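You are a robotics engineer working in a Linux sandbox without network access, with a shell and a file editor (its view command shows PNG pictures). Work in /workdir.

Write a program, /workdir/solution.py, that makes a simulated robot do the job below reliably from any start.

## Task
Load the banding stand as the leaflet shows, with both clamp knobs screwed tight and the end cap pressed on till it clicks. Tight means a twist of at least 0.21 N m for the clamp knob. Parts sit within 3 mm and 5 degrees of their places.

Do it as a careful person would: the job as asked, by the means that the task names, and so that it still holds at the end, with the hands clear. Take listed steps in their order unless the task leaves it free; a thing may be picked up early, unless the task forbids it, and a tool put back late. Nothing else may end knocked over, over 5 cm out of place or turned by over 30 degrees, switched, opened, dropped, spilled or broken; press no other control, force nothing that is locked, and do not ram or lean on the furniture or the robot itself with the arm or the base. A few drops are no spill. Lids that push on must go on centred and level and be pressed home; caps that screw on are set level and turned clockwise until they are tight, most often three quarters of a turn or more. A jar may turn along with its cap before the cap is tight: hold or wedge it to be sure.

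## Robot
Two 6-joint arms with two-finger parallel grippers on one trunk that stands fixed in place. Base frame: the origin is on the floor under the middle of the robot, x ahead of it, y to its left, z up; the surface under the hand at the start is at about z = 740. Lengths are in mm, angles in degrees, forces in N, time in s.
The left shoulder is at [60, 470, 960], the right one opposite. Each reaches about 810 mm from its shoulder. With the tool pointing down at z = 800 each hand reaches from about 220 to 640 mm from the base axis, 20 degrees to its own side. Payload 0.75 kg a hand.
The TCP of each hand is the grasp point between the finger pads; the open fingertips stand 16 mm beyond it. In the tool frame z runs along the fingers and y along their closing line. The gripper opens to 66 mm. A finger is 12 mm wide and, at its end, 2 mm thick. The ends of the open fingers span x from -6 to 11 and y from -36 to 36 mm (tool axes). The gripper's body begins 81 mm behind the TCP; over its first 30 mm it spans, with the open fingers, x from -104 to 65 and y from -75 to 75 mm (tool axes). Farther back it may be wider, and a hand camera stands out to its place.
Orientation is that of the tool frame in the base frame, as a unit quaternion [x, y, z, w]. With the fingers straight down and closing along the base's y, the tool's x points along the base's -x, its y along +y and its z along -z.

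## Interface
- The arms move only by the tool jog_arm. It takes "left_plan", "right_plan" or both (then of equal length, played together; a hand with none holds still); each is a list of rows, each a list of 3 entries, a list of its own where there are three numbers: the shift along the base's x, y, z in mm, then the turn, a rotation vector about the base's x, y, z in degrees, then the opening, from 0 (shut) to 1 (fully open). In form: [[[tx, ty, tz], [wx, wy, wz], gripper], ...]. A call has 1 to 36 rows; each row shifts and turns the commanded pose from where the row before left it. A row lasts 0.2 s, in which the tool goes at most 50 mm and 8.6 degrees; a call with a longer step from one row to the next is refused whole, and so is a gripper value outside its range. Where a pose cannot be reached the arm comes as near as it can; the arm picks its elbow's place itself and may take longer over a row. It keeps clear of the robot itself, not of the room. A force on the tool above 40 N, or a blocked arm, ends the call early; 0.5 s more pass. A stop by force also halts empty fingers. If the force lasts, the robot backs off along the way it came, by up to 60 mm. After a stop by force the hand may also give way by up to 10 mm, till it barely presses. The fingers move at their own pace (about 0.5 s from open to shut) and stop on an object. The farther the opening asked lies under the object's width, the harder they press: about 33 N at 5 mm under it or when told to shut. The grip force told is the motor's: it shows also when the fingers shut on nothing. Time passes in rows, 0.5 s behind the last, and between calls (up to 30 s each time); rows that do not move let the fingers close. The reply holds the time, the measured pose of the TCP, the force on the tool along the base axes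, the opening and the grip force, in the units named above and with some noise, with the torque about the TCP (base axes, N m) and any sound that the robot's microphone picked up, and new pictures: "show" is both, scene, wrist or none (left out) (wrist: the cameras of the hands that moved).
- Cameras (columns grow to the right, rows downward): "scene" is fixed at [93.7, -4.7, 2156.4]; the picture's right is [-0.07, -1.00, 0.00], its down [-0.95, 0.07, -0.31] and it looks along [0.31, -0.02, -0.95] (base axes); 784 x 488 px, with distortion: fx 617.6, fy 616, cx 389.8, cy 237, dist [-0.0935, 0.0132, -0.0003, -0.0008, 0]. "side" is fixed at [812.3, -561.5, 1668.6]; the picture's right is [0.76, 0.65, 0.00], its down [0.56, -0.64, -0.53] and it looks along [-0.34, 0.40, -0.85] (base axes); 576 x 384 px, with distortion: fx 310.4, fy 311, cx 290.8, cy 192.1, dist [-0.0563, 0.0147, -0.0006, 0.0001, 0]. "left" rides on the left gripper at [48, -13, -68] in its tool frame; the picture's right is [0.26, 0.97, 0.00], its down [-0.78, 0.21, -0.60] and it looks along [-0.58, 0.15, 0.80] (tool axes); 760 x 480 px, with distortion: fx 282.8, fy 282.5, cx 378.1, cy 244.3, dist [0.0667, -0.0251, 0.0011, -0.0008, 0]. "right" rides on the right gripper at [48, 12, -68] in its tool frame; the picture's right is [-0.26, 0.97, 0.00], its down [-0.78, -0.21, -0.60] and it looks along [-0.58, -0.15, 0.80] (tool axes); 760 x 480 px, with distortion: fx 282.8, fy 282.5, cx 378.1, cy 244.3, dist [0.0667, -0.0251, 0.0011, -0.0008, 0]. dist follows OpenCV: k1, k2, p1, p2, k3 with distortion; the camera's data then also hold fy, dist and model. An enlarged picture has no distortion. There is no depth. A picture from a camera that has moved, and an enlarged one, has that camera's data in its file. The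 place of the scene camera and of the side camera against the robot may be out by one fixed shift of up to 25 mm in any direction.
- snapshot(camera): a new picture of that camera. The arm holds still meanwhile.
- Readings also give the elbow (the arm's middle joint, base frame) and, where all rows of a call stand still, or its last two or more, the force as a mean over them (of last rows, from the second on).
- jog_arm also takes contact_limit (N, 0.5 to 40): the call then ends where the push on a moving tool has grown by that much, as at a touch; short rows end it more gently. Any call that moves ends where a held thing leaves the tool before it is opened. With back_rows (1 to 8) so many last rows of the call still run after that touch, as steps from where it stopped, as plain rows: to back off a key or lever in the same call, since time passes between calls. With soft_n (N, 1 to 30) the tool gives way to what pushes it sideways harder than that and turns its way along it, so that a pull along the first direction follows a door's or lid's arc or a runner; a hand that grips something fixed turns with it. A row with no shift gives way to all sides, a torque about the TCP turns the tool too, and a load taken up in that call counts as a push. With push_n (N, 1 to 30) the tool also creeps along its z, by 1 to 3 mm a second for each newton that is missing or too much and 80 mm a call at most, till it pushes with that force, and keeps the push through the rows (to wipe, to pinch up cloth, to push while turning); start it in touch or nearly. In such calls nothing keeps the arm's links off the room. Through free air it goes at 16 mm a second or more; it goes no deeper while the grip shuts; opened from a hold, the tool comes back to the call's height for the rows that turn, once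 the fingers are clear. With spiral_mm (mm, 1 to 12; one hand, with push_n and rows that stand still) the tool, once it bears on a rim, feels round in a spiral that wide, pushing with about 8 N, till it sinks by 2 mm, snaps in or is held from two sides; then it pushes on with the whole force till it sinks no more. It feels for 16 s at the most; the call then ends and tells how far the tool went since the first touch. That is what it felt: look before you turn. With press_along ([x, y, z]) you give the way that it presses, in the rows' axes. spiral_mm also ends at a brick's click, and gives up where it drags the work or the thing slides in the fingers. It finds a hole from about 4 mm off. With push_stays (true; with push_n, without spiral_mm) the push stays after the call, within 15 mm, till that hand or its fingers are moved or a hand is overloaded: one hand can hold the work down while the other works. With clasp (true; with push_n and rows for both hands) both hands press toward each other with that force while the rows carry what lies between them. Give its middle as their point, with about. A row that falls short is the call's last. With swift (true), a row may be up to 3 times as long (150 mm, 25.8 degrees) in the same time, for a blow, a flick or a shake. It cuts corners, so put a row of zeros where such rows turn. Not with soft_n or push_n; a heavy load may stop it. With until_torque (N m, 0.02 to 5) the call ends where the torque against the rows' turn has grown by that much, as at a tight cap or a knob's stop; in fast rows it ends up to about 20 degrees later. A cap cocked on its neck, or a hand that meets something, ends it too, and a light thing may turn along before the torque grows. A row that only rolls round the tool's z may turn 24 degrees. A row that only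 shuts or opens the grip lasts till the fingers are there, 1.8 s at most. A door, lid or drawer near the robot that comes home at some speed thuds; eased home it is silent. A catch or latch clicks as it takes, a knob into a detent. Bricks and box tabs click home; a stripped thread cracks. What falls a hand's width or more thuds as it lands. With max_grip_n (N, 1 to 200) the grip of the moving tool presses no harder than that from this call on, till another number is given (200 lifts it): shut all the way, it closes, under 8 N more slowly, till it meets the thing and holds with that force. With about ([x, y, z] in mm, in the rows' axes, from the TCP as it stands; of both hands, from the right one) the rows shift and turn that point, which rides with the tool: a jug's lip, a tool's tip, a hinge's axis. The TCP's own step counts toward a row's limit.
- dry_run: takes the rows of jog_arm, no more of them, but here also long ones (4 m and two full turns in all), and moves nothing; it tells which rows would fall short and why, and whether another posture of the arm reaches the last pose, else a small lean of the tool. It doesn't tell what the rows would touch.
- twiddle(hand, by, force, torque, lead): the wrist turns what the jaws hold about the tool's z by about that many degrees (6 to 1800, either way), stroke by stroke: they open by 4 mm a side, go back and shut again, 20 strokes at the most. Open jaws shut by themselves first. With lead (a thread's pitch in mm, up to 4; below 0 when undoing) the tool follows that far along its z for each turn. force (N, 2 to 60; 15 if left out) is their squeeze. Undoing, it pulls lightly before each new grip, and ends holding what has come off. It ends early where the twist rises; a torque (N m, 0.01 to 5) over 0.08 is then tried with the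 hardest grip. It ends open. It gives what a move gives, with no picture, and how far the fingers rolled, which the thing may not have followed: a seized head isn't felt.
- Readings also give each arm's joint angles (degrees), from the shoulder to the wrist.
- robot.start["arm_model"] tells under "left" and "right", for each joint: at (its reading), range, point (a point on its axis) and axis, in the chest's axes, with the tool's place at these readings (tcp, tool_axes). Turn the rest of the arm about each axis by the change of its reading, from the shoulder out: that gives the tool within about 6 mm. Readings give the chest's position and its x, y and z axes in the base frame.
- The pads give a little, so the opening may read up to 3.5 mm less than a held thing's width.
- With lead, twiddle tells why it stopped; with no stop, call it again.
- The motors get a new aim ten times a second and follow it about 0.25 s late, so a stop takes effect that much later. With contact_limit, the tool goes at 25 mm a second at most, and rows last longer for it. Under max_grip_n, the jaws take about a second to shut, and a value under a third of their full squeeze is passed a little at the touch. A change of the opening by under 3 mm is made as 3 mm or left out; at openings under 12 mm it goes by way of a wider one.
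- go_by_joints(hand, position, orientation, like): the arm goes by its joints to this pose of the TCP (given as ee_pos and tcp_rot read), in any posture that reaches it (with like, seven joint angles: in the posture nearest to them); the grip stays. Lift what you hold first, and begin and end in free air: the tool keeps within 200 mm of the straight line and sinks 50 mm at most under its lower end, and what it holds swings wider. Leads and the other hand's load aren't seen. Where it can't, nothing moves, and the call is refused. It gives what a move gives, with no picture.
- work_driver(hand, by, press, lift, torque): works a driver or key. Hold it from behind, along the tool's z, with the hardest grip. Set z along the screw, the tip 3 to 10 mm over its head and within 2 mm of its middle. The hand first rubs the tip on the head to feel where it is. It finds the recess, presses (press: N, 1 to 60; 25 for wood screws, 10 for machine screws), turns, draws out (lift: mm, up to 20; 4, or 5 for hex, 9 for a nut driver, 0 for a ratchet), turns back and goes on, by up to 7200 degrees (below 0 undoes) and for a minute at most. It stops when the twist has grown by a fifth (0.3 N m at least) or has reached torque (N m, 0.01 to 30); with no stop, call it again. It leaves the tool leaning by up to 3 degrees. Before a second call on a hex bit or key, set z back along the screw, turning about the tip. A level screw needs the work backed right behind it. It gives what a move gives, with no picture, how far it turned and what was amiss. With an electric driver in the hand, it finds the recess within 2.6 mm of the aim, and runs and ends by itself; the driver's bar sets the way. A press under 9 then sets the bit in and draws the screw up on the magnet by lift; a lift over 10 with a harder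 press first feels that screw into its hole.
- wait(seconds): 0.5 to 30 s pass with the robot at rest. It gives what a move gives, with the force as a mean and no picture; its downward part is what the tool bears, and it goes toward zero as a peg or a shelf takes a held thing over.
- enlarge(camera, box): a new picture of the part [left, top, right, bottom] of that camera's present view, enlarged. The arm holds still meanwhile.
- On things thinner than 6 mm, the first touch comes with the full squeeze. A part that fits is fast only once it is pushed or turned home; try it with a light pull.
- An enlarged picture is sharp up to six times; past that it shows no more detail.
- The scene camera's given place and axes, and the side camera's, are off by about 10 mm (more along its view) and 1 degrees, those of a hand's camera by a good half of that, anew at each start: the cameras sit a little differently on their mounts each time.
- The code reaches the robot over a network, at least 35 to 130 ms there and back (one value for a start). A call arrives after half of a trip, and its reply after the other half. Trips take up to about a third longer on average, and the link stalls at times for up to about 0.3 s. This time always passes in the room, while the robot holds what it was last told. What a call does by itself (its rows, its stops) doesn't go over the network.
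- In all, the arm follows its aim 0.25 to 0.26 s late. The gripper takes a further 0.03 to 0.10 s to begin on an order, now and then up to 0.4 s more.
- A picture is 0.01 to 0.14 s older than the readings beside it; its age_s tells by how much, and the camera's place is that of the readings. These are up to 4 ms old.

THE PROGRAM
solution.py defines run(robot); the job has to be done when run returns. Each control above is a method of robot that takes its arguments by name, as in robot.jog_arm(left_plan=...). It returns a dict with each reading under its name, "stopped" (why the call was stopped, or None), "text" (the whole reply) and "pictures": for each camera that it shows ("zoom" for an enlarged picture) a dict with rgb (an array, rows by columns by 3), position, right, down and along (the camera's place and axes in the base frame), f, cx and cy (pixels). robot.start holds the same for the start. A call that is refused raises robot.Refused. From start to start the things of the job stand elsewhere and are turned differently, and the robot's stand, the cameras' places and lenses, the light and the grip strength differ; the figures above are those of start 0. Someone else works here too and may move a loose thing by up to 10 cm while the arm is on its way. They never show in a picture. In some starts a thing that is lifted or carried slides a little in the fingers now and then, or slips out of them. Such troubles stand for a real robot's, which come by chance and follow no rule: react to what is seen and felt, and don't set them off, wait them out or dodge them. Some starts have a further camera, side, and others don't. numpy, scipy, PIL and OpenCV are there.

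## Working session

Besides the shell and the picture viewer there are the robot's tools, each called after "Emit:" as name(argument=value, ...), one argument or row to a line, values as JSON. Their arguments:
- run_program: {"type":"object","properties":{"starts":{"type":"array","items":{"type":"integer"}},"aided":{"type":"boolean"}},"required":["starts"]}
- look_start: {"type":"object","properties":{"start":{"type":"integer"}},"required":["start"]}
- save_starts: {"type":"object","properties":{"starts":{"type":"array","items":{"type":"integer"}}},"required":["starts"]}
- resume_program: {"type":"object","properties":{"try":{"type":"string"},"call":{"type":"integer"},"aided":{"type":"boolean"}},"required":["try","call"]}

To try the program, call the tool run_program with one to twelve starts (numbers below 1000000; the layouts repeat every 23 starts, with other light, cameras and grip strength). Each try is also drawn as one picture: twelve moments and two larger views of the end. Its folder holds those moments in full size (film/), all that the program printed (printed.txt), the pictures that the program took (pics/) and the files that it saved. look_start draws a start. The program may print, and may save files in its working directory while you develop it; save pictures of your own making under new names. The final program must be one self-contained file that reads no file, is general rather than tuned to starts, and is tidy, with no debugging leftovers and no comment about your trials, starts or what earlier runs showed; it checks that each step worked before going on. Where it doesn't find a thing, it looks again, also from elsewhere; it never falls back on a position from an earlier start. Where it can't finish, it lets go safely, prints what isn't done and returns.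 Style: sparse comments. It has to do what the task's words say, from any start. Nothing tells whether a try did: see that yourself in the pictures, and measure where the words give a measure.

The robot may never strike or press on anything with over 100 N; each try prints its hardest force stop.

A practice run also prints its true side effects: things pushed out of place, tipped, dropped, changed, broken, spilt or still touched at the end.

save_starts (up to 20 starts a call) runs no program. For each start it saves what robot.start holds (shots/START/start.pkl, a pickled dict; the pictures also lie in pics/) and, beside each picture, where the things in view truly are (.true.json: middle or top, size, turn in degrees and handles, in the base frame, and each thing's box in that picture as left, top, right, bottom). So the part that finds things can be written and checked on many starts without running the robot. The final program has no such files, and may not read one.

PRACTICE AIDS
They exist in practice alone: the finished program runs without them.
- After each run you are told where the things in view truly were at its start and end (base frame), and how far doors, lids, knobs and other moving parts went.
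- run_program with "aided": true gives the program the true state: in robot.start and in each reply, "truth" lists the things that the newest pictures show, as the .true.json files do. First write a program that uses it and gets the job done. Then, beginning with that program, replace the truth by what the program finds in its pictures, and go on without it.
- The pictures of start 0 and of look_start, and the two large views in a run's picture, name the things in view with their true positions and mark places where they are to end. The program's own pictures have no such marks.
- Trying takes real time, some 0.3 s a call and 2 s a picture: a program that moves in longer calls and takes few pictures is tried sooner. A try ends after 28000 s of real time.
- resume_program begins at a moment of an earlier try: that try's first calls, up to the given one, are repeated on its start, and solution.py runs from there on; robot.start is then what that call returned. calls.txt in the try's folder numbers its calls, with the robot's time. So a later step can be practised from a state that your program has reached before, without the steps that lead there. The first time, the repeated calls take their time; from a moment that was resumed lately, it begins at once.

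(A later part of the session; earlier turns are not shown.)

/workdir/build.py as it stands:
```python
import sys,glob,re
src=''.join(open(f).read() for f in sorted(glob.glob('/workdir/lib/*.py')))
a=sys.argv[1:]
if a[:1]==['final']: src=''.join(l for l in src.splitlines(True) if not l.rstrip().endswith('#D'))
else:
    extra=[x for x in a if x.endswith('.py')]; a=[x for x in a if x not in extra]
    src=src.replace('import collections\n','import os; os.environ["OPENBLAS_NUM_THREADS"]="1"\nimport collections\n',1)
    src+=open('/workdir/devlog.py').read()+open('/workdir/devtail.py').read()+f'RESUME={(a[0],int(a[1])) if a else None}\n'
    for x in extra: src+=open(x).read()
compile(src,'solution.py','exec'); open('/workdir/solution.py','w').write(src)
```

Emit:
run_program(
  starts=[5004],
  aided=true,
)

```text
start 5004: the program ran to its end; ended at 1366 s after 813 calls; force stops 0; side effects: none; picture: runs/043_start5004/film.png
truly, at the start (base frame, mm): stand base middle [560.0, -43.0, 813.0], turned -86.0 degrees; brake disc middle [523.0, 187.0, 752.0], turned -67.0 degrees; yellow hub middle [455.0, -264.0, 757.0], turned -63.0 degrees; bundling film reel middle [566.0, 411.0, 798.0], turned -145.0 degrees; blue hub middle [489.0, 270.0, 760.0], turned -67.0 degrees; guide roller middle [606.0, 222.0, 798.0], turned -67.0 degrees; spacer sleeve middle [511.0, -337.0, 763.0], turned -53.0 degrees; green hub middle [471.0, 373.0, 764.0], turned -99.0 degrees; paper band roll middle [634.0, -507.0, 760.0], turned 99.0 degrees; keeper disc middle [526.0, -492.0, 752.0], turned -35.0 degrees; clamp knob middle [572.0, 305.0, 755.0], turned 113.0 degrees; clamp knob middle [661.0, -223.0, 749.0], turned -33.0 degrees; end cap middle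 [570.0, -353.0, 755.0], turned -105.0 degrees; hub board middle [530.0, 288.0, 753.0], turned -67.0 degrees; hub board middle [570.0, -363.0, 753.0], turned -86.0 degrees
truly, at the end (base frame, mm): stand base middle [559.0, -43.0, 813.0], turned -87.0 degrees; brake disc middle [553.0, 57.0, 758.0], turned -97.0 degrees; yellow hub middle [553.0, 57.0, 774.0], turned 90.0 degrees; bundling film reel middle [553.0, 57.0, 820.0], turned 154.0 degrees; blue hub middle [554.0, 57.0, 866.0], turned -117.0 degrees; guide roller middle [559.0, -42.0, 804.0], turned 166.0 degrees; spacer sleeve middle [565.0, -143.0, 769.0], turned -25.0 degrees; green hub middle [565.0, -143.0, 800.0], turned -150.0 degrees; paper band roll middle [565.0, -142.0, 807.0], turned -142.0 degrees; keeper disc middle [565.0, -143.0, 826.0], turned -26.0 degrees; clamp knob middle [554.0, 57.0, 885.0], turned -5.0 degrees; clamp knob middle [565.0, -143.0, 837.0], turned -132.0 degrees; end cap middle [559.0, -43.0, 862.0], turned -45.0 degrees; hub board middle [530.0, 288.0, 753.0], turned -67.0 degrees; hub board middle [570.0, -363.0, 753.0], turned -86.0 degrees
Trying again: the fingers missed the clamp knob.
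The stand is loaded, the end cap has clicked and both knobs are tight.
```

```bash
cd /workdir && cp old/final_042.py solution.py && grep -nE "stroke|close_in|STOP|TROUBLE|width" runs/043_start5004/out.txt | awk '/stroke left/{p=1} p' | cut -c1-170 | head -130
```

```text
523:589 stroke left 31 90 0 6.8
524:590 close_in [ 1.  -1.7  2.3] [ 3.9 -5.6 -0.4]
525:591 close_in [ 0.4 -0.3  0.3] [ 6.7 -8.3  0.1]
526:592 width 29.0 31.4
530:597 stroke left 31 90 90 6.4
531:598 close_in [ 0.6 -0.2  1.9] [ 2.5 -3.1  0.6]
532:599 width 29.0 31.4
536:604 stroke left 31 90 180 6.1
537:605 close_in [ 0.   1.1 -0.9] [ 5.8 -8.1 -0.2]
538:606 width 29.0 31.4
542:611 stroke left 31 90 270 5.7
543:612 close_in [ 0.3 -0.1 -0.7] [ 3.5 -4.4  1.3]
544:613 width 29.0 31.4
548:618 stroke left 31 90 360 5.4
549:619 close_in [-1.5 -0.7 -6. ] [ 3.4 -4.9  0.3]
550:620 close_in [ 1.1 -0.2  8.6] [ 6.4 -6.8 -0.5]
551:621 close_in [0.7 0.  7.3] [ 1.3 -1.6  0.6]
552:622 close_in [ 1.  -1.2  3.1] [-1.   0.3  2.1]
553:623 close_in [ 0.4 -1.4 -0.8] [ 3.8 -5.   0.4]
554:624 width 29.0 31.4
558:629 stroke left 31 90 450 5.1
559:630 close_in [ 1.4 -0.6  4.3] [ 0.9 -1.3  1.1]
560:631 close_in [ 1.5 -0.4  4.1] [ 4.  -3.7  0.5]
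561:632 close_in [-0.6  0.5 -5.5] [ 7.1 -8.2  0.2]
562:633 close_in [0.6 0.6 1.4] [ 0.3 -0.6  1. ]
563:634 width 28.8 31.4
567:639 stroke left 31 90 540 4.8
568:640 close_in [-0.4 -0.1 -2.6] [ 3.5 -2.6  0.7]
569:641 close_in [-0.4 -0.2 -4.2] [ 6.6 -7.3 -0.8]
570:642 close_in [-0.8 -1.   4.9] [ 6.  -6.2  0. ]
571:643 close_in [ 0.9 -1.4  4.7] [ 0.8 -1.5  1.6]
572:644 close_in [-0.1  0.1 -3.4] [ 3.8 -3.9  0.7]
573:645 close_in [ 0.7 -1.2  3.6] [ 5.6 -5.7  0.7]
574:645 TROUBLE the fingers missed the clamp knob
580:654 stroke left 31 90 0 4.7
581:655 close_in [ 0.3 -0.9 -6.8] [ 1.8 -2.3  0.5]
582:656 close_in [-2.4  0.8 -0.7] [ 2.1 -2.4  1.3]
583:657 close_in [-0.7 -1.1  3.1] [-0.4 -0.9  1.4]
584:658 close_in [-0.2 -1.   3.9] [ 0.5 -0.9  1.9]
585:659 close_in [ 0.1 -0.9 -2.2] [ 1.2 -2.3  1.3]
586:660 width 28.6 31.4
590:665 stroke left 31 90 90 4.2
591:666 close_in [-0.5 -0.6  2.3] [ 0.9 -0.4  1.8]
592:667 close_in [-0.4 -0.1 -1.9] [ 1.4 -1.7  1.1]
593:668 width 28.6 31.4
597:673 stroke left 31 90 180 3.9
598:674 close_in [ 0.4 -0.  -0.6] [ 1.4 -1.6  1.7]
599:675 width 28.6 31.4
603:680 stroke left 31 90 270 3.6
604:681 close_in [0.3 0.  0.7] [-0.7  1.7  1.9]
605:682 width 28.6 31.4
609:687 stroke left 31 90 360 3.3
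610:688 close_in [ 0.6 -1.6  0.5] [ 0.6 -0.7  1.9]
611:689 width 28.8 31.4
615:694 stroke left 31 90 450 3.0
616:695 close_in [-0.   1.5 -3. ] [-4.6  4.9  0.7]
617:696 close_in [1.  0.3 0.5] [ 1.4 -0.9  2.4]
618:697 width 29.0 31.4
622:702 stroke left 31 90 540 2.7
623:703 close_in [-0.3 -1.4  1.1] [ 1.9 -2.   0.7]
624:704 width 28.8 31.4
628:709 stroke left 31 90 630 2.1
629:710 close_in [-0.4  0.9 -0.7] [ 1.8 -1.6  1.4]
630:711 width 28.8 31.4
634:716 stroke left 31 90 720 1.9
635:717 close_in [-1.8  0.2 -2.6] [-4.2  5.4  0. ]
636:718 close_in [ 0.1 -1.1 -0.5] [-6.5  7.4 -0.8]
637:719 width 29.0 31.4
641:724 stroke left 31 90 810 1.6
642:725 close_in [ 1.2 -1.8  1.6] [ 1.6 -0.9  1.6]
643:726 width 28.8 31.4
647:731 stroke left 31 90 900 1.4
648:732 close_in [ 0.3  0.5 -1.5] [ 2.6 -0.3  0.7]
649:733 width 29.0 31.4
653:738 stroke left 31 90 990 0.9
654:739 close_in [0.6 0.3 2.4] [ 1.9 -0.7  1.2]
655:740 close_in [ 0.5 -1.1  0.2] [ 0.4 -0.7  1.1]
656:741 width 29.0 31.4
671:757 stroke left 31 90 1080 0.7
672:758 close_in [0.9 0.3 0.8] [ 1.7 -0.7  0.9]
673:759 width 29.8 31.4
688:775 stroke left 31 90 1170 0.2
689:776 close_in [-0.4 -0.6 -1.5] [ 1.4 -0.9  1.5]
690:777 width 30.2 31.4
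705:793 stroke left 31 90 1260 -0.2
706:794 close_in [-1.2 -1.6 -2.4] [-2.7  3.4 -0.8]
707:795 close_in [-0.7 -0.2 -1. ] [ 1.7 -0.9  1.8]
708:796 width 30.4 31.4
```

```bash
cd /workdir && ls *.py | tr '\n' ' '; grep -l Replay *.py | tail -5; for d in runs/041_* runs/043_* runs/036_*; do python - "$d" <<'E'
import sys,re,collections
d=sys.argv[1]; n=0; c=collections.Counter(); h=collections.Counter(); last=None
for l in open(d+'/out.txt'):
    w=l.split()
    if len(w)<2: continue
    if w[1]=='close_in': n+=1
    elif n and w[1]!='STOP': c[n]+=1; n=0
    if w[1]=='home': last=int(w[2])+1
    elif last: h[last]+=1; last=None
print(d, 'close_in', dict(sorted(c.items())), 'home', dict(sorted(h.items())))
E
done
```

```text
build.py cases.py dev.py devlog.py devtail.py ed.py fake.py fin.py fp.py lint.py m.py mont.py plot.py q.py rd.py snd.py solution.py syn.py t1.py t10.py t11.py t12.py t13.py t14.py t15.py t16.py t17.py t18.py t19.py t2.py t20.py t21.py t22.py t23.py t24.py t25.py t26.py t27.py t28.py t29.py t3.py t30.py t31.py t32.py t33.py t34.py t35.py t36.py t37.py t38.py t39.py t4.py t40.py t41.py t42.py t43.py t44.py t5.py t6.py t7.py t8.py t9.py tt.py cases.py
dev.py
devlog.py
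runs/041_start19 close_in {1: 30, 2: 9, 3: 6, 4: 1} home {1: 8, 2: 3, 4: 2}
runs/041_start35 close_in {1: 36, 2: 10, 3: 4, 4: 1} home {1: 3, 2: 5, 3: 1, 4: 3, 5: 1}
runs/041_start36 close_in {1: 46, 2: 6} home {1: 8, 2: 2, 3: 2, 4: 1}
runs/041_start37 close_in {1: 30, 2: 2, 3: 1} home {1: 3, 2: 2, 3: 6, 4: 2}
runs/041_start38 close_in {1: 39, 2: 5, 3: 1, 4: 1, 5: 1} home {1: 8, 2: 4, 3: 3, 4: 4, 6: 1}
runs/041_start39 close_in {1: 28, 3: 2, 4: 1} home {1: 9, 2: 2, 3: 1, 4: 1}
runs/041_start40 close_in {1: 32, 2: 3} home {1: 5, 2: 5, 3: 1, 4: 1, 5: 1}
runs/041_start41 close_in {1: 38, 2: 4, 3: 1} home {1: 6, 2: 3, 3: 1, 4: 2, 5: 1}
runs/041_start42 close_in {1: 37, 2: 4, 3: 2, 4: 1} home {1: 9, 2: 1, 3: 2, 4: 1}
runs/041_start43 close_in {1: 48, 2: 2, 3: 1} home {1: 4, 2: 4, 3: 2, 4: 1, 5: 1, 8: 2}
runs/041_start44 close_in {1: 39, 2: 5, 4: 1} home {1: 6, 2: 1, 3: 2, 4: 2, 5: 1, 6: 1}
runs/041_start45 close_in {1: 46, 2: 7} home {1: 2, 2: 4, 3: 2, 4: 3, 5: 1, 6: 1}
runs/043_start5004 close_in {1: 41, 2: 7, 3: 1, 4: 1, 5: 2, 6: 1} home {1: 3, 2: 1, 3: 1, 4: 1, 5: 4, 6: 1, 7: 1, 8: 1}
runs/036_start2307 close_in {1: 33, 2: 8} home {1: 8, 2: 2, 3: 2, 4: 1}
runs/036_start2313 close_in {1: 48, 2: 3, 3: 1} home {1: 5, 2: 4, 3: 3, 4: 1}
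runs/036_start2348 close_in {1: 39, 2: 7, 3: 2} home {1: 2, 2: 7, 3: 2, 4: 2}
runs/036_start2360 close_in {1: 30, 2: 2, 3: 1} home {1: 6, 2: 4, 3: 1, 4: 1, 6: 1}
runs/036_start2397 close_in {1: 31, 2: 4, 3: 2, 4: 2, 5: 2, 6: 1} home {1: 4, 2: 5, 3: 3, 5: 1}
runs/036_start2403 close_in {1: 40, 2: 3, 3: 3, 5: 1} home {1: 5, 2: 4, 3: 4}
runs/036_start2404 close_in {1: 41, 2: 11} home {1: 3, 2: 3, 3: 4, 4: 2, 5: 1, 6: 1}
runs/036_start2417 close_in {1: 36, 2: 6, 3: 4, 4: 1, 5: 1} home {1: 4, 2: 4, 3: 1, 4: 1, 5: 2, 6: 1}
```

```bash
cd /workdir && python build.py final && cmp solution.py old/final_042.py && echo same
```

```text
same
```

Emit:
run_program(
  starts=[5012,5013,5014,5015,5016,5017,5018,5019,5020,5021,5022],
  aided=false,
)

```text
start 5012: the program ran to its end; ended at 1254 s after 757 calls; force stops 0; side effects: none; picture: runs/044_start5012/film.png
truly, at the start (base frame, mm): stand base middle [541.0, -173.0, 813.0], turned 166.0 degrees; brake disc middle [543.0, 111.0, 752.0], turned -91.0 degrees; yellow hub middle [498.0, -543.0, 760.0], turned -175.0 degrees; bundling film reel middle [702.0, 300.0, 795.0], turned 92.0 degrees; blue hub middle [490.0, 333.0, 756.0], turned -59.0 degrees; guide roller middle [633.0, 110.0, 798.0], turned -91.0 degrees; spacer sleeve middle [627.0, -334.0, 763.0], turned 57.0 degrees; green hub middle [605.0, 314.0, 764.0], turned -123.0 degrees; paper band roll middle [671.0, -577.0, 760.0], turned -49.0 degrees; keeper disc middle [568.0, -457.0, 752.0], turned 178.0 degrees; clamp knob middle [634.0, 200.0, 755.0], turned 89.0 degrees; clamp knob middle [676.0, -409.0, 749.0], turned -31.0 degrees; end cap middle [488.0, -326.0, 755.0], turned -102.0 degrees; hub board middle [578.0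, -446.0, 753.0], turned -86.0 degrees
truly, at the end (base frame, mm): stand base middle [541.0, -173.0, 813.0], turned 166.0 degrees; brake disc middle [638.0, -196.0, 758.0], turned 153.0 degrees; yellow hub middle [638.0, -197.0, 774.0], turned 165.0 degrees; bundling film reel middle [638.0, -197.0, 820.0], turned -88.0 degrees; blue hub middle [639.0, -197.0, 866.0], turned -146.0 degrees; guide roller middle [541.0, -174.0, 804.0], turned -175.0 degrees; spacer sleeve middle [444.0, -150.0, 769.0], turned 36.0 degrees; green hub middle [443.0, -150.0, 800.0], turned 169.0 degrees; paper band roll middle [443.0, -150.0, 807.0], turned -9.0 degrees; keeper disc middle [444.0, -149.0, 826.0], turned -141.0 degrees; clamp knob middle [638.0, -197.0, 885.0], turned -156.0 degrees; clamp knob middle [444.0, -150.0, 837.0], turned -33.0 degrees; end cap middle [541.0, -173.0, 862.0], turned -129.0 degrees
The stand is loaded, the end cap has clicked and both knobs are tight.

start 5013: the program ran to its end; ended at 1485 s after 920 calls; force stops 0; side effects: none; picture: runs/044_start5013/film.png
truly, at the start (base frame, mm): stand base middle [538.0, -80.0, 813.0], turned -93.0 degrees; brake disc middle [493.0, 161.0, 752.0], turned -94.0 degrees; yellow hub middle [460.0, -541.0, 760.0], turned 168.0 degrees; bundling film reel middle [591.0, 370.0, 798.0], turned 7.0 degrees; blue hub middle [500.0, 251.0, 760.0], turned -94.0 degrees; guide roller middle [583.0, 154.0, 798.0], turned -94.0 degrees; spacer sleeve middle [589.0, -481.0, 763.0], turned 69.0 degrees; green hub middle [447.0, 393.0, 761.0], turned -168.0 degrees; paper band roll middle [569.0, -550.0, 761.0], turned 175.0 degrees; keeper disc middle [490.0, -402.0, 752.0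], turned -174.0 degrees; clamp knob middle [590.0, 244.0, 755.0], turned 86.0 degrees; clamp knob middle [414.0, -439.0, 753.0], turned -59.0 degrees; end cap middle [601.0, -337.0, 749.0], turned 105.0 degrees; hub board middle [509.0, -415.0, 753.0], turned -85.0 degrees
truly, at the end (base frame, mm): stand base middle [538.0, -80.0, 813.0], turned -93.0 degrees; brake disc middle [543.0, 19.0, 758.0], turned -105.0 degrees; yellow hub middle [543.0, 20.0, 774.0], turned -53.0 degrees; bundling film reel middle [544.0, 20.0, 820.0], turned 7.0 degrees; blue hub middle [544.0, 20.0, 866.0], turned -144.0 degrees; guide roller middle [538.0, -80.0, 804.0], turned -146.0 degrees; spacer sleeve middle [532.0, -180.0, 769.0], turned 109.0 degrees; green hub middle [532.0, -180.0, 800.0], turned 139.0 degrees; paper band roll middle [532.0, -180.0, 807.0], turned -86.0 degrees; keeper disc middle [532.0, -180.0, 826.0], turned -145.0 degrees; clamp knob middle [544.0, 20.0, 885.0], turned -90.0 degrees; clamp knob middle [533.0, -180.0, 837.0], turned 88.0 degrees; end cap middle [538.0, -80.0, 862.0], turned -128.0 degrees; hub board middle [509.0, -415.0, 753.0], turned -85.0 degrees
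Trying again: the brake disc slipped out of the fingers.
Trying again: the brake disc slipped out of the fingers.
Trying again: the end cap is not where it was.
Trying again: a pose is out of reach.
The stand is loaded, the end cap has clicked and both knobs are tight.

start 5014: the program ran to its end; ended at 446 s after 234 calls; force stops 0; side effects: none; picture: runs/044_start5014/film.png
truly, at the start (base frame, mm): stand base middle [477.0, -143.0, 813.0], turned 17.0 degrees; brake disc middle [497.0, 144.0, 752.0], turned -84.0 degrees; yellow hub middle [533.0, -522.0, 760.0], turned -82.0 degrees; bundling film reel middle [561.0, 366.0, 798.0], turned -160.0 degrees; blue hub middle [487.0, 233.0, 760.0], turned -84.0 degrees; guide roller middle [586.0, 153.0, 798.0], turned -84.0 degrees; spacer sleeve middle [584.0, -265.0, 750.0], turned -166.0 degrees; green hub middle [458.0, 338.0, 764.0], turned 151.0 degrees; paper band roll middle [623.0, -537.0, 763.0], turned -103.0 degrees; keeper disc middle [519.0, -408.0, 752.0], turned 29.0 degrees; clamp knob middle [576.0, 243.0, 755.0], turned 96.0 degrees; clamp knob middle [635.0, -387.0, 755.0], turned 9.0 degrees; end cap middle [446.0, -357.0, 747.0], turned -162.0 degrees; hub board middle [565.0, -427.0, 753.0], turned -82.0 degrees; hub board middle [532.0, 238.0, 753.0], turned -84.0 degrees
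truly, at the end (base frame, mm): stand base middle [477.0, -143.0, 813.0], turned 17.0 degrees; brake disc middle [497.0, 144.0, 752.0], turned -84.0 degrees; yellow hub middle [533.0, -522.0, 760.0], turned -82.0 degrees; bundling film reel middle [561.0, 366.0, 798.0], turned -160.0 degrees; blue hub middle [487.0, 233.0, 760.0], turned -84.0 degrees; guide roller middle [586.0, 153.0, 798.0], turned -84.0 degrees; spacer sleeve middle [660.0, -9.0, 750.0], turned -74.0 degrees; green hub middle [458.0, 338.0, 764.0], turned 151.0 degrees; paper band roll middle [623.0, -537.0, 763.0], turned -103.0 degrees; keeper disc middle [519.0, -408.0, 752.0], turned 29.0 degrees; clamp knob middle [576.0, 243.0, 755.0], turned 96.0 degrees; clamp knob middle [635.0, -387.0, 755.0], turned 9.0 degrees; end cap middle [446.0, -357.0, 747.0], turned -162.0 degrees; hub board middle [532.0, 238.0, 753.0], turned -84.0 degrees; hub board middle [565.0, -427.0, 753.0], turned -82.0 degrees
Trying again: the spacer sleeve is not where it was let go.
Trying again: there is no way to grasp the spacer sleeve.
Trying again: there is no way to grasp the spacer sleeve.
Trying again: there is no way to grasp the spacer sleeve.
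Trying again: there is no way to grasp the spacer sleeve.
Trying again: there is no way to grasp the spacer sleeve.
Trying again: there is no way to grasp the spacer sleeve.
Trying again: there is no way to grasp the spacer sleeve.
Cannot finish: there is no way to grasp the spacer sleeve. Not done: spacer sleeve, brake disc, green hub, yellow hub, paper roll, film reel, guide roller, keeper disc, blue hub, end cap, clamp knob, clamp knob.

start 5015: the program ran to its end; ended at 1176 s after 723 calls; force stops 0; side effects: none; picture: runs/044_start5015/film.png
truly, at the start (base frame, mm): stand base middle [516.0, -26.0, 813.0], turned -93.0 degrees; brake disc middle [474.0, 207.0, 752.0], turned -93.0 degrees; yellow hub middle [533.0, -388.0, 760.0], turned 61.0 degrees; bundling film reel middle [640.0, 365.0, 795.0], turned -165.0 degrees; blue hub middle [479.0, 297.0, 760.0], turned -93.0 degrees; guide roller middle [564.0, 202.0, 798.0], turned -93.0 degrees; spacer sleeve middle [447.0, -214.0, 763.0], turned -78.0 degrees; green hub middle [464.0, 404.0, 764.0], turned -33.0 degrees; paper band roll middle [551.0, -253.0, 763.0], turned -150.0 degrees; keeper disc middle [433.0, -484.0, 750.0], turned 28.0 degrees; clamp knob middle [569.0, 292.0, 755.0], turned 87.0 degrees; clamp knob middle [396.0, -263.0, 753.0], turned 123.0 degrees; end cap middle [442.0, -410.0, 755.0], turned 2.0 degrees; hub board middle [488.0, -345.0, 753.0], turned -93.0 degrees; hub board middle [524.0, 294.0, 753.0], turned -93.0 degrees; leaflet middle [770.0, -31.0, 873.0], turned -97.0 degrees
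truly, at the end (base frame, mm): stand base middle [516.0, -26.0, 813.0], turned -93.0 degrees; brake disc middle [522.0, 74.0, 758.0], turned 151.0 degrees; yellow hub middle [521.0, 74.0, 774.0], turned 179.0 degrees; bundling film reel middle [521.0, 74.0, 820.0], turned 155.0 degrees; blue hub middle [521.0, 75.0, 866.0], turned -144.0 degrees; guide roller middle [516.0, -26.0, 804.0], turned -73.0 degrees; spacer sleeve middle [510.0, -125.0, 769.0], turned -36.0 degrees; green hub middle [510.0, -125.0, 800.0], turned -123.0 degrees; paper band roll middle [510.0, -125.0, 807.0], turned -130.0 degrees; keeper disc middle [510.0, -126.0, 826.0], turned -52.0 degrees; clamp knob middle [521.0, 74.0, 885.0], turned -34.0 degrees; clamp knob middle [510.0, -126.0, 837.0], turned -152.0 degrees; end cap middle [516.0, -26.0, 862.0], turned 112.0 degrees; hub board middle [488.0, -345.0, 753.0], turned -93.0 degrees; hub board middle [524.0, 294.0, 753.0], turned -93.0 degrees
Trying again: the keeper disc is not where it was.
The stand is loaded, the end cap has clicked and both knobs are tight.

start 5016: the program ran to its end; ended at 1178 s after 731 calls; force stops 0; side effects: none; picture: runs/044_start5016/film.png
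truly, at the start (base frame, mm): stand base middle [550.0, 31.0, 813.0], turned -85.0 degrees; brake disc middle [509.0, 260.0, 752.0], turned -69.0 degrees; yellow hub middle [537.0, -412.0, 760.0], turned 61.0 degrees; bundling film reel middle [553.0, 466.0, 798.0], turned -15.0 degrees; blue hub middle [477.0, 344.0, 760.0], turned -69.0 degrees; guide roller middle [593.0, 292.0, 798.0], turned -69.0 degrees; spacer sleeve middle [663.0, -147.0, 755.0], turned -33.0 degrees; green hub middle [422.0, 479.0, 761.0], turned -155.0 degrees; paper band roll middle [656.0, -393.0, 763.0], turned -141.0 degrees; keeper disc middle [520.0, -232.0, 752.0], turned 129.0 degrees; clamp knob middle [561.0, 376.0, 755.0], turned 111.0 degrees; clamp knob middle [642.0, -278.0, 755.0], turned 116.0 degrees; end cap middle [475.0, -441.0, 747.0], turned -85.0 degrees; hub board middle [519.0, 360.0, 753.0], turned -69.0 degrees; hub board middle [568.0, -289.0, 753.0], turned -85.0 degrees
truly, at the end (base frame, mm): stand base middle [548.0, 30.0, 813.0], turned -85.0 degrees; brake disc middle [541.0, 130.0, 758.0], turned -130.0 degrees; yellow hub middle [541.0, 130.0, 774.0], turned -170.0 degrees; bundling film reel middle [540.0, 130.0, 820.0], turned -55.0 degrees; blue hub middle [540.0, 130.0, 866.0], turned -129.0 degrees; guide roller middle [548.0, 30.0, 804.0], turned -98.0 degrees; spacer sleeve middle [556.0, -69.0, 769.0], turned -26.0 degrees; green hub middle [556.0, -69.0, 800.0], turned 26.0 degrees; paper band roll middle [557.0, -69.0, 807.0], turned -121.0 degrees; keeper disc middle [557.0, -69.0, 826.0], turned 179.0 degrees; clamp knob middle [540.0, 130.0, 885.0], turned -20.0 degrees; clamp knob middle [556.0, -70.0, 837.0], turned 37.0 degrees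; end cap middle [548.0, 30.0, 862.0], turned 84.0 degrees; hub board middle [519.0, 360.0, 753.0], turned -69.0 degrees
The stand is loaded, the end cap has clicked and both knobs are tight.

start 5017: the program ran to its end; ended at 1303 s after 810 calls; force stops 0; side effects: none; picture: runs/044_start5017/film.png
truly, at the start (base frame, mm): stand base middle [551.0, -43.0, 813.0], turned -89.0 degrees; brake disc middle [525.0, 185.0, 752.0], turned -78.0 degrees; yellow hub middle [495.0, -503.0, 760.0], turned 158.0 degrees; bundling film reel middle [560.0, 404.0, 798.0], turned -158.0 degrees; blue hub middle [506.0, 273.0, 760.0], turned -78.0 degrees; guide roller middle [613.0, 204.0, 798.0], turned -78.0 degrees; spacer sleeve middle [619.0, -353.0, 763.0], turned 96.0 degrees; green hub middle [433.0, 402.0, 762.0], turned 10.0 degrees; paper band roll middle [661.0, -498.0, 760.0], turned -170.0 degrees; keeper disc middle [482.0, -381.0, 752.0], turned -60.0 degrees; clamp knob middle [443.0, 322.0, 753.0], turned -174.0 degrees; clamp knob middle [512.0, -236.0, 752.0], turned 23.0 degrees; end cap middle [577.0, -331.0, 755.0], turned 79.0 degrees; hub board middle [565.0, -373.0, 753.0], turned -89.0 degrees; hub board middle [550.0, 283.0, 753.0], turned -78.0 degrees
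truly, at the end (base frame, mm): stand base middle [550.0, -43.0, 813.0], turned -89.0 degrees; brake disc middle [548.0, 57.0, 758.0], turned 169.0 degrees; yellow hub middle [548.0, 57.0, 774.0], turned -52.0 degrees; bundling film reel middle [547.0, 57.0, 820.0], turned 142.0 degrees; blue hub middle [548.0, 57.0, 866.0], turned -129.0 degrees; guide roller middle [550.0, -43.0, 804.0], turned -148.0 degrees; spacer sleeve middle [553.0, -143.0, 769.0], turned 126.0 degrees; green hub middle [552.0, -143.0, 800.0], turned -1.0 degrees; paper band roll middle [552.0, -144.0, 807.0], turned -121.0 degrees; keeper disc middle [553.0, -142.0, 826.0], turned -91.0 degrees; clamp knob middle [548.0, 57.0, 885.0], turned -160.0 degrees; clamp knob middle [553.0, -143.0, 837.0], turned -113.0 degrees; end cap middle [550.0, -43.0, 862.0], turned 129.0 degrees; hub board middle [565.0, -373.0, 753.0], turned -89.0 degrees; hub board middle [550.0, 283.0, 753.0], turned -78.0 degrees
Trying again: the fingers missed the clamp knob.
The stand is loaded, the end cap has clicked and both knobs are tight.

start 5018: the program ran to its end; ended at 1174 s after 698 calls; force stops 0; side effects: none; picture: runs/044_start5018/film.png
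truly, at the start (base frame, mm): stand base middle [526.0, -133.0, 813.0], turned -95.0 degrees; brake disc middle [500.0, 107.0, 752.0], turned -94.0 degrees; yellow hub middle [411.0, -545.0, 760.0], turned -18.0 degrees; bundling film reel middle [659.0, 316.0, 795.0], turned 11.0 degrees; blue hub middle [506.0, 197.0, 760.0], turned -94.0 degrees; guide roller middle [590.0, 101.0, 798.0], turned -94.0 degrees; spacer sleeve middle [487.0, -573.0, 763.0], turned 10.0 degrees; green hub middle [520.0, 339.0, 762.0], turned -32.0 degrees; paper band roll middle [558.0, -533.0, 763.0], turned -162.0 degrees; keeper disc middle [414.0, -408.0, 752.0], turned 98.0 degrees; clamp knob middle [596.0, 191.0, 755.0], turned 86.0 degrees; clamp knob middle [416.0, -326.0, 755.0], turned -69.0 degrees; end cap middle [565.0, -403.0, 755.0], turned 87.0 degrees; hub board middle [551.0, 194.0, 753.0], turned -94.0 degrees; hub board middle [489.0, -451.0, 753.0], turned -95.0 degrees
truly, at the end (base frame, mm): stand base middle [526.0, -133.0, 813.0], turned -95.0 degrees; brake disc middle [535.0, -34.0, 758.0], turned -164.0 degrees; yellow hub middle [535.0, -34.0, 774.0], turned -89.0 degrees; bundling film reel middle [537.0, -34.0, 820.0], turned -59.0 degrees; blue hub middle [535.0, -34.0, 866.0], turned -28.0 degrees; guide roller middle [527.0, -134.0, 804.0], turned -144.0 degrees; spacer sleeve middle [518.0, -233.0, 769.0], turned 54.0 degrees; green hub middle [518.0, -232.0, 800.0], turned 178.0 degrees; paper band roll middle [518.0, -234.0, 807.0], turned -122.0 degrees; keeper disc middle [517.0, -233.0, 826.0], turned 57.0 degrees; clamp knob middle [535.0, -34.0, 885.0], turned -85.0 degrees; clamp knob middle [518.0, -233.0, 837.0], turned 165.0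 degrees; end cap middle [526.0, -133.0, 862.0], turned 128.0 degrees; hub board middle [489.0, -451.0, 753.0], turned -95.0 degrees
Trying again: the spacer sleeve is not where it was.
The stand is loaded, the end cap has clicked and both knobs are tight.

start 5019: the program ran to its end; ended at 1230 s after 743 calls; force stops 0; side effects: none; picture: runs/044_start5019/film.png
truly, at the start (base frame, mm): stand base middle [554.0, -129.0, 813.0], turned -87.0 degrees; brake disc middle [503.0, 100.0, 752.0], turned -88.0 degrees; yellow hub middle [456.0, -583.0, 752.0], turned -117.0 degrees; bundling film reel middle [595.0, 348.0, 794.0], turned 69.0 degrees; blue hub middle [500.0, 190.0, 760.0], turned -88.0 degrees; guide roller middle [593.0, 104.0, 798.0], turned -88.0 degrees; spacer sleeve middle [536.0, -380.0, 763.0], turned 52.0 degrees; green hub middle [497.0, 280.0, 764.0], turned -88.0 degrees; paper band roll middle [589.0, -594.0, 760.0], turned -161.0 degrees; keeper disc middle [469.0, -478.0, 749.0], turned -69.0 degrees; clamp knob middle [419.0, 334.0, 747.0], turned 175.0 degrees; clamp knob middle [626.0, -399.0, 755.0], turned -105.0 degrees; end cap middle [665.0, -507.0, 755.0], turned 75.0 degrees; hub board middle [572.0, -448.0, 753.0], turned -85.0 degrees; hub board middle [545.0, 192.0, 753.0], turned -88.0 degrees
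truly, at the end (base frame, mm): stand base middle [553.0, -129.0, 813.0], turned -88.0 degrees; brake disc middle [550.0, -30.0, 758.0], turned -179.0 degrees; yellow hub middle [549.0, -29.0, 774.0], turned 179.0 degrees; bundling film reel middle [548.0, -29.0, 820.0], turned -55.0 degrees; blue hub middle [549.0, -29.0, 866.0], turned 149.0 degrees; guide roller middle [553.0, -128.0, 804.0], turned -140.0 degrees; spacer sleeve middle [558.0, -229.0, 769.0], turned 53.0 degrees; green hub middle [557.0, -229.0, 800.0], turned -148.0 degrees; paper band roll middle [557.0, -229.0, 807.0], turned -61.0 degrees; keeper disc middle [558.0, -229.0, 826.0], turned -20.0 degrees; clamp knob middle [549.0, -29.0, 885.0], turned -30.0 degrees; clamp knob middle [558.0, -229.0, 837.0], turned 146.0 degrees; end cap middle [553.0, -129.0, 862.0], turned -174.0 degrees; hub board middle [572.0, -448.0, 753.0], turned -85.0 degrees
Trying again: the fingers missed the clamp knob.
The stand is loaded, the end cap has clicked and both knobs are tight.

start 5020: the program ran to its end; ended at 1299 s after 813 calls; force stops 0; side effects: none; picture: runs/044_start5020/film.png
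truly, at the start (base frame, mm): stand base middle [521.0, -177.0, 813.0], turned -168.0 degrees; brake disc middle [504.0, 124.0, 752.0], turned -94.0 degrees; yellow hub middle [521.0, -577.0, 760.0], turned 65.0 degrees; bundling film reel middle [628.0, 296.0, 798.0], turned 95.0 degrees; blue hub middle [510.0, 213.0, 760.0], turned -94.0 degrees; guide roller middle [594.0, 118.0, 798.0], turned -94.0 degrees; spacer sleeve middle [507.0, -351.0, 763.0], turned 108.0 degrees; green hub middle [483.0, 296.0, 764.0], turned 89.0 degrees; paper band roll middle [493.0, -458.0, 761.0], turned -43.0 degrees; keeper disc middle [624.0, -404.0, 752.0], turned -112.0 degrees; clamp knob middle [600.0, 207.0, 755.0], turned 86.0 degrees; clamp knob middle [628.0, -309.0, 752.0], turned -6.0 degrees; end cap middle [582.0, -325.0, 755.0], turned -111.0 degrees; hub board middle [555.0, 210.0, 753.0], turned -94.0 degrees; hub board middle [591.0, -450.0, 753.0], turned -87.0 degrees
truly, at the end (base frame, mm): stand base middle [521.0, -178.0, 813.0], turned -168.0 degrees; brake disc middle [618.0, -156.0, 758.0], turned 158.0 degrees; yellow hub middle [618.0, -156.0, 774.0], turned 57.0 degrees; bundling film reel middle [618.0, -156.0, 820.0], turned 8.0 degrees; blue hub middle [618.0, -155.0, 866.0], turned -173.0 degrees; guide roller middle [521.0, -178.0, 804.0], turned -155.0 degrees; spacer sleeve middle [423.0, -199.0, 769.0], turned 160.0 degrees; green hub middle [423.0, -199.0, 800.0], turned 9.0 degrees; paper band roll middle [423.0, -199.0, 807.0], turned 7.0 degrees; keeper disc middle [423.0, -199.0, 826.0], turned -100.0 degrees; clamp knob middle [618.0, -156.0, 885.0], turned -122.0 degrees; clamp knob middle [423.0, -199.0, 837.0], turned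 156.0 degrees; end cap middle [521.0, -178.0, 862.0], turned -112.0 degrees
Trying again: the brake disc is not where it was.
The stand is loaded, the end cap has clicked and both knobs are tight.

start 5021: the program ran to its end; ended at 1283 s after 767 calls; force stops 0; side effects: none; picture: runs/044_start5021/film.png
truly, at the start (base frame, mm): stand base middle [532.0, -124.0, 813.0], turned -83.0 degrees; brake disc middle [466.0, 129.0, 752.0], turned -74.0 degrees; yellow hub middle [491.0, -587.0, 759.0], turned 62.0 degrees; bundling film reel middle [502.0, 327.0, 798.0], turned -74.0 degrees; blue hub middle [441.0, 215.0, 760.0], turned -74.0 degrees; guide roller middle [552.0, 154.0, 798.0], turned -74.0 degrees; spacer sleeve middle [461.0, -347.0, 763.0], turned -114.0 degrees; green hub middle [404.0, 320.0, 764.0], turned -139.0 degrees; paper band roll middle [633.0, -544.0, 763.0], turned -80.0 degrees; keeper disc middle [476.0, -417.0, 752.0], turned -161.0 degrees; clamp knob middle [527.0, 241.0, 755.0], turned 106.0 degrees; clamp knob middle [536.0, -336.0, 755.0], turned -130.0 degrees; end cap middle [628.0, -329.0, 755.0], turned 48.0 degrees; hub board middle [559.0, -443.0, 753.0], turned -83.0 degrees; hub board middle [484.0, 228.0, 753.0], turned -74.0 degrees
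truly, at the end (base frame, mm): stand base middle [530.0, -123.0, 813.0], turned -83.0 degrees; brake disc middle [519.0, -24.0, 758.0], turned 179.0 degrees; yellow hub middle [519.0, -24.0, 774.0], turned 171.0 degrees; bundling film reel middle [519.0, -23.0, 820.0], turned -14.0 degrees; blue hub middle [519.0, -24.0, 866.0], turned 179.0 degrees; guide roller middle [530.0, -124.0, 804.0], turned -120.0 degrees; spacer sleeve middle [543.0, -223.0, 769.0], turned 167.0 degrees; green hub middle [542.0, -223.0, 800.0], turned 133.0 degrees; paper band roll middle [542.0, -223.0, 807.0], turned -59.0 degrees; keeper disc middle [542.0, -223.0, 826.0], turned 160.0 degrees; clamp knob middle [518.0, -24.0, 885.0], turned -99.0 degrees; clamp knob middle [542.0, -223.0, 837.0], turned 66.0 degrees; end cap middle [530.0, -123.0, 862.0], turned 9.0 degrees; hub board middle [484.0, 228.0, 753.0], turned -74.0 degrees; hub board middle [559.0, -442.0, 753.0], turned -84.0 degrees
Trying again: the brake disc slipped out of the fingers.
Trying again: the paper roll slipped out of the fingers.
The stand is loaded, the end cap has clicked and both knobs are tight.

start 5022: the program ran to its end; ended at 1447 s after 864 calls; force stops 0; side effects: none; picture: runs/044_start5022/film.png
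truly, at the start (base frame, mm): stand base middle [482.0, -95.0, 813.0], turned 9.0 degrees; brake disc middle [485.0, 180.0, 752.0], turned -91.0 degrees; yellow hub middle [477.0, -491.0, 760.0], turned -177.0 degrees; bundling film reel middle [577.0, 359.0, 798.0], turned -91.0 degrees; blue hub middle [486.0, 270.0, 760.0], turned -91.0 degrees; guide roller middle [575.0, 179.0, 798.0], turned -91.0 degrees; spacer sleeve middle [634.0, -409.0, 750.0], turned 89.0 degrees; green hub middle [462.0, 409.0, 762.0], turned -146.0 degrees; paper band roll middle [562.0, -514.0, 763.0], turned -22.0 degrees; keeper disc middle [429.0, -355.0, 752.0], turned -36.0 degrees; clamp knob middle [640.0, 399.0, 747.0], turned 101.0 degrees; clamp knob middle [548.0, -356.0, 755.0], turned -22.0 degrees; end cap middle [639.0, -367.0, 747.0], turned -56.0 degrees; hub board middle [520.0, -385.0, 753.0], turned -91.0 degrees; hub board middle [531.0, 270.0, 753.0], turned -91.0 degrees
truly, at the end (base frame, mm): stand base middle [482.0, -96.0, 813.0], turned 9.0 degrees; brake disc middle [383.0, -111.0, 758.0], turned 144.0 degrees; yellow hub middle [384.0, -111.0, 774.0], turned -156.0 degrees; bundling film reel middle [384.0, -112.0, 820.0], turned -170.0 degrees; blue hub middle [384.0, -111.0, 866.0], turned 179.0 degrees; guide roller middle [481.0, -97.0, 804.0], turned 169.0 degrees; spacer sleeve middle [581.0, -81.0, 769.0], turned 71.0 degrees; green hub middle [581.0, -82.0, 800.0], turned 26.0 degrees; paper band roll middle [582.0, -81.0, 807.0], turned -24.0 degrees; keeper disc middle [581.0, -82.0, 826.0], turned -147.0 degrees; clamp knob middle [383.0, -111.0, 885.0], turned -97.0 degrees; clamp knob middle [581.0, -81.0, 837.0], turned -139.0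 degrees; end cap middle [482.0, -96.0, 862.0], turned -7.0 degrees; hub board middle [520.0, -385.0, 753.0], turned -91.0 degrees; hub board middle [531.0, 270.0, 753.0], turned -91.0 degrees
Trying again: the spacer sleeve is not where it was let go.
Trying again: the spacer sleeve is not where it was.
The stand is loaded, the end cap has clicked and both knobs are tight.
```

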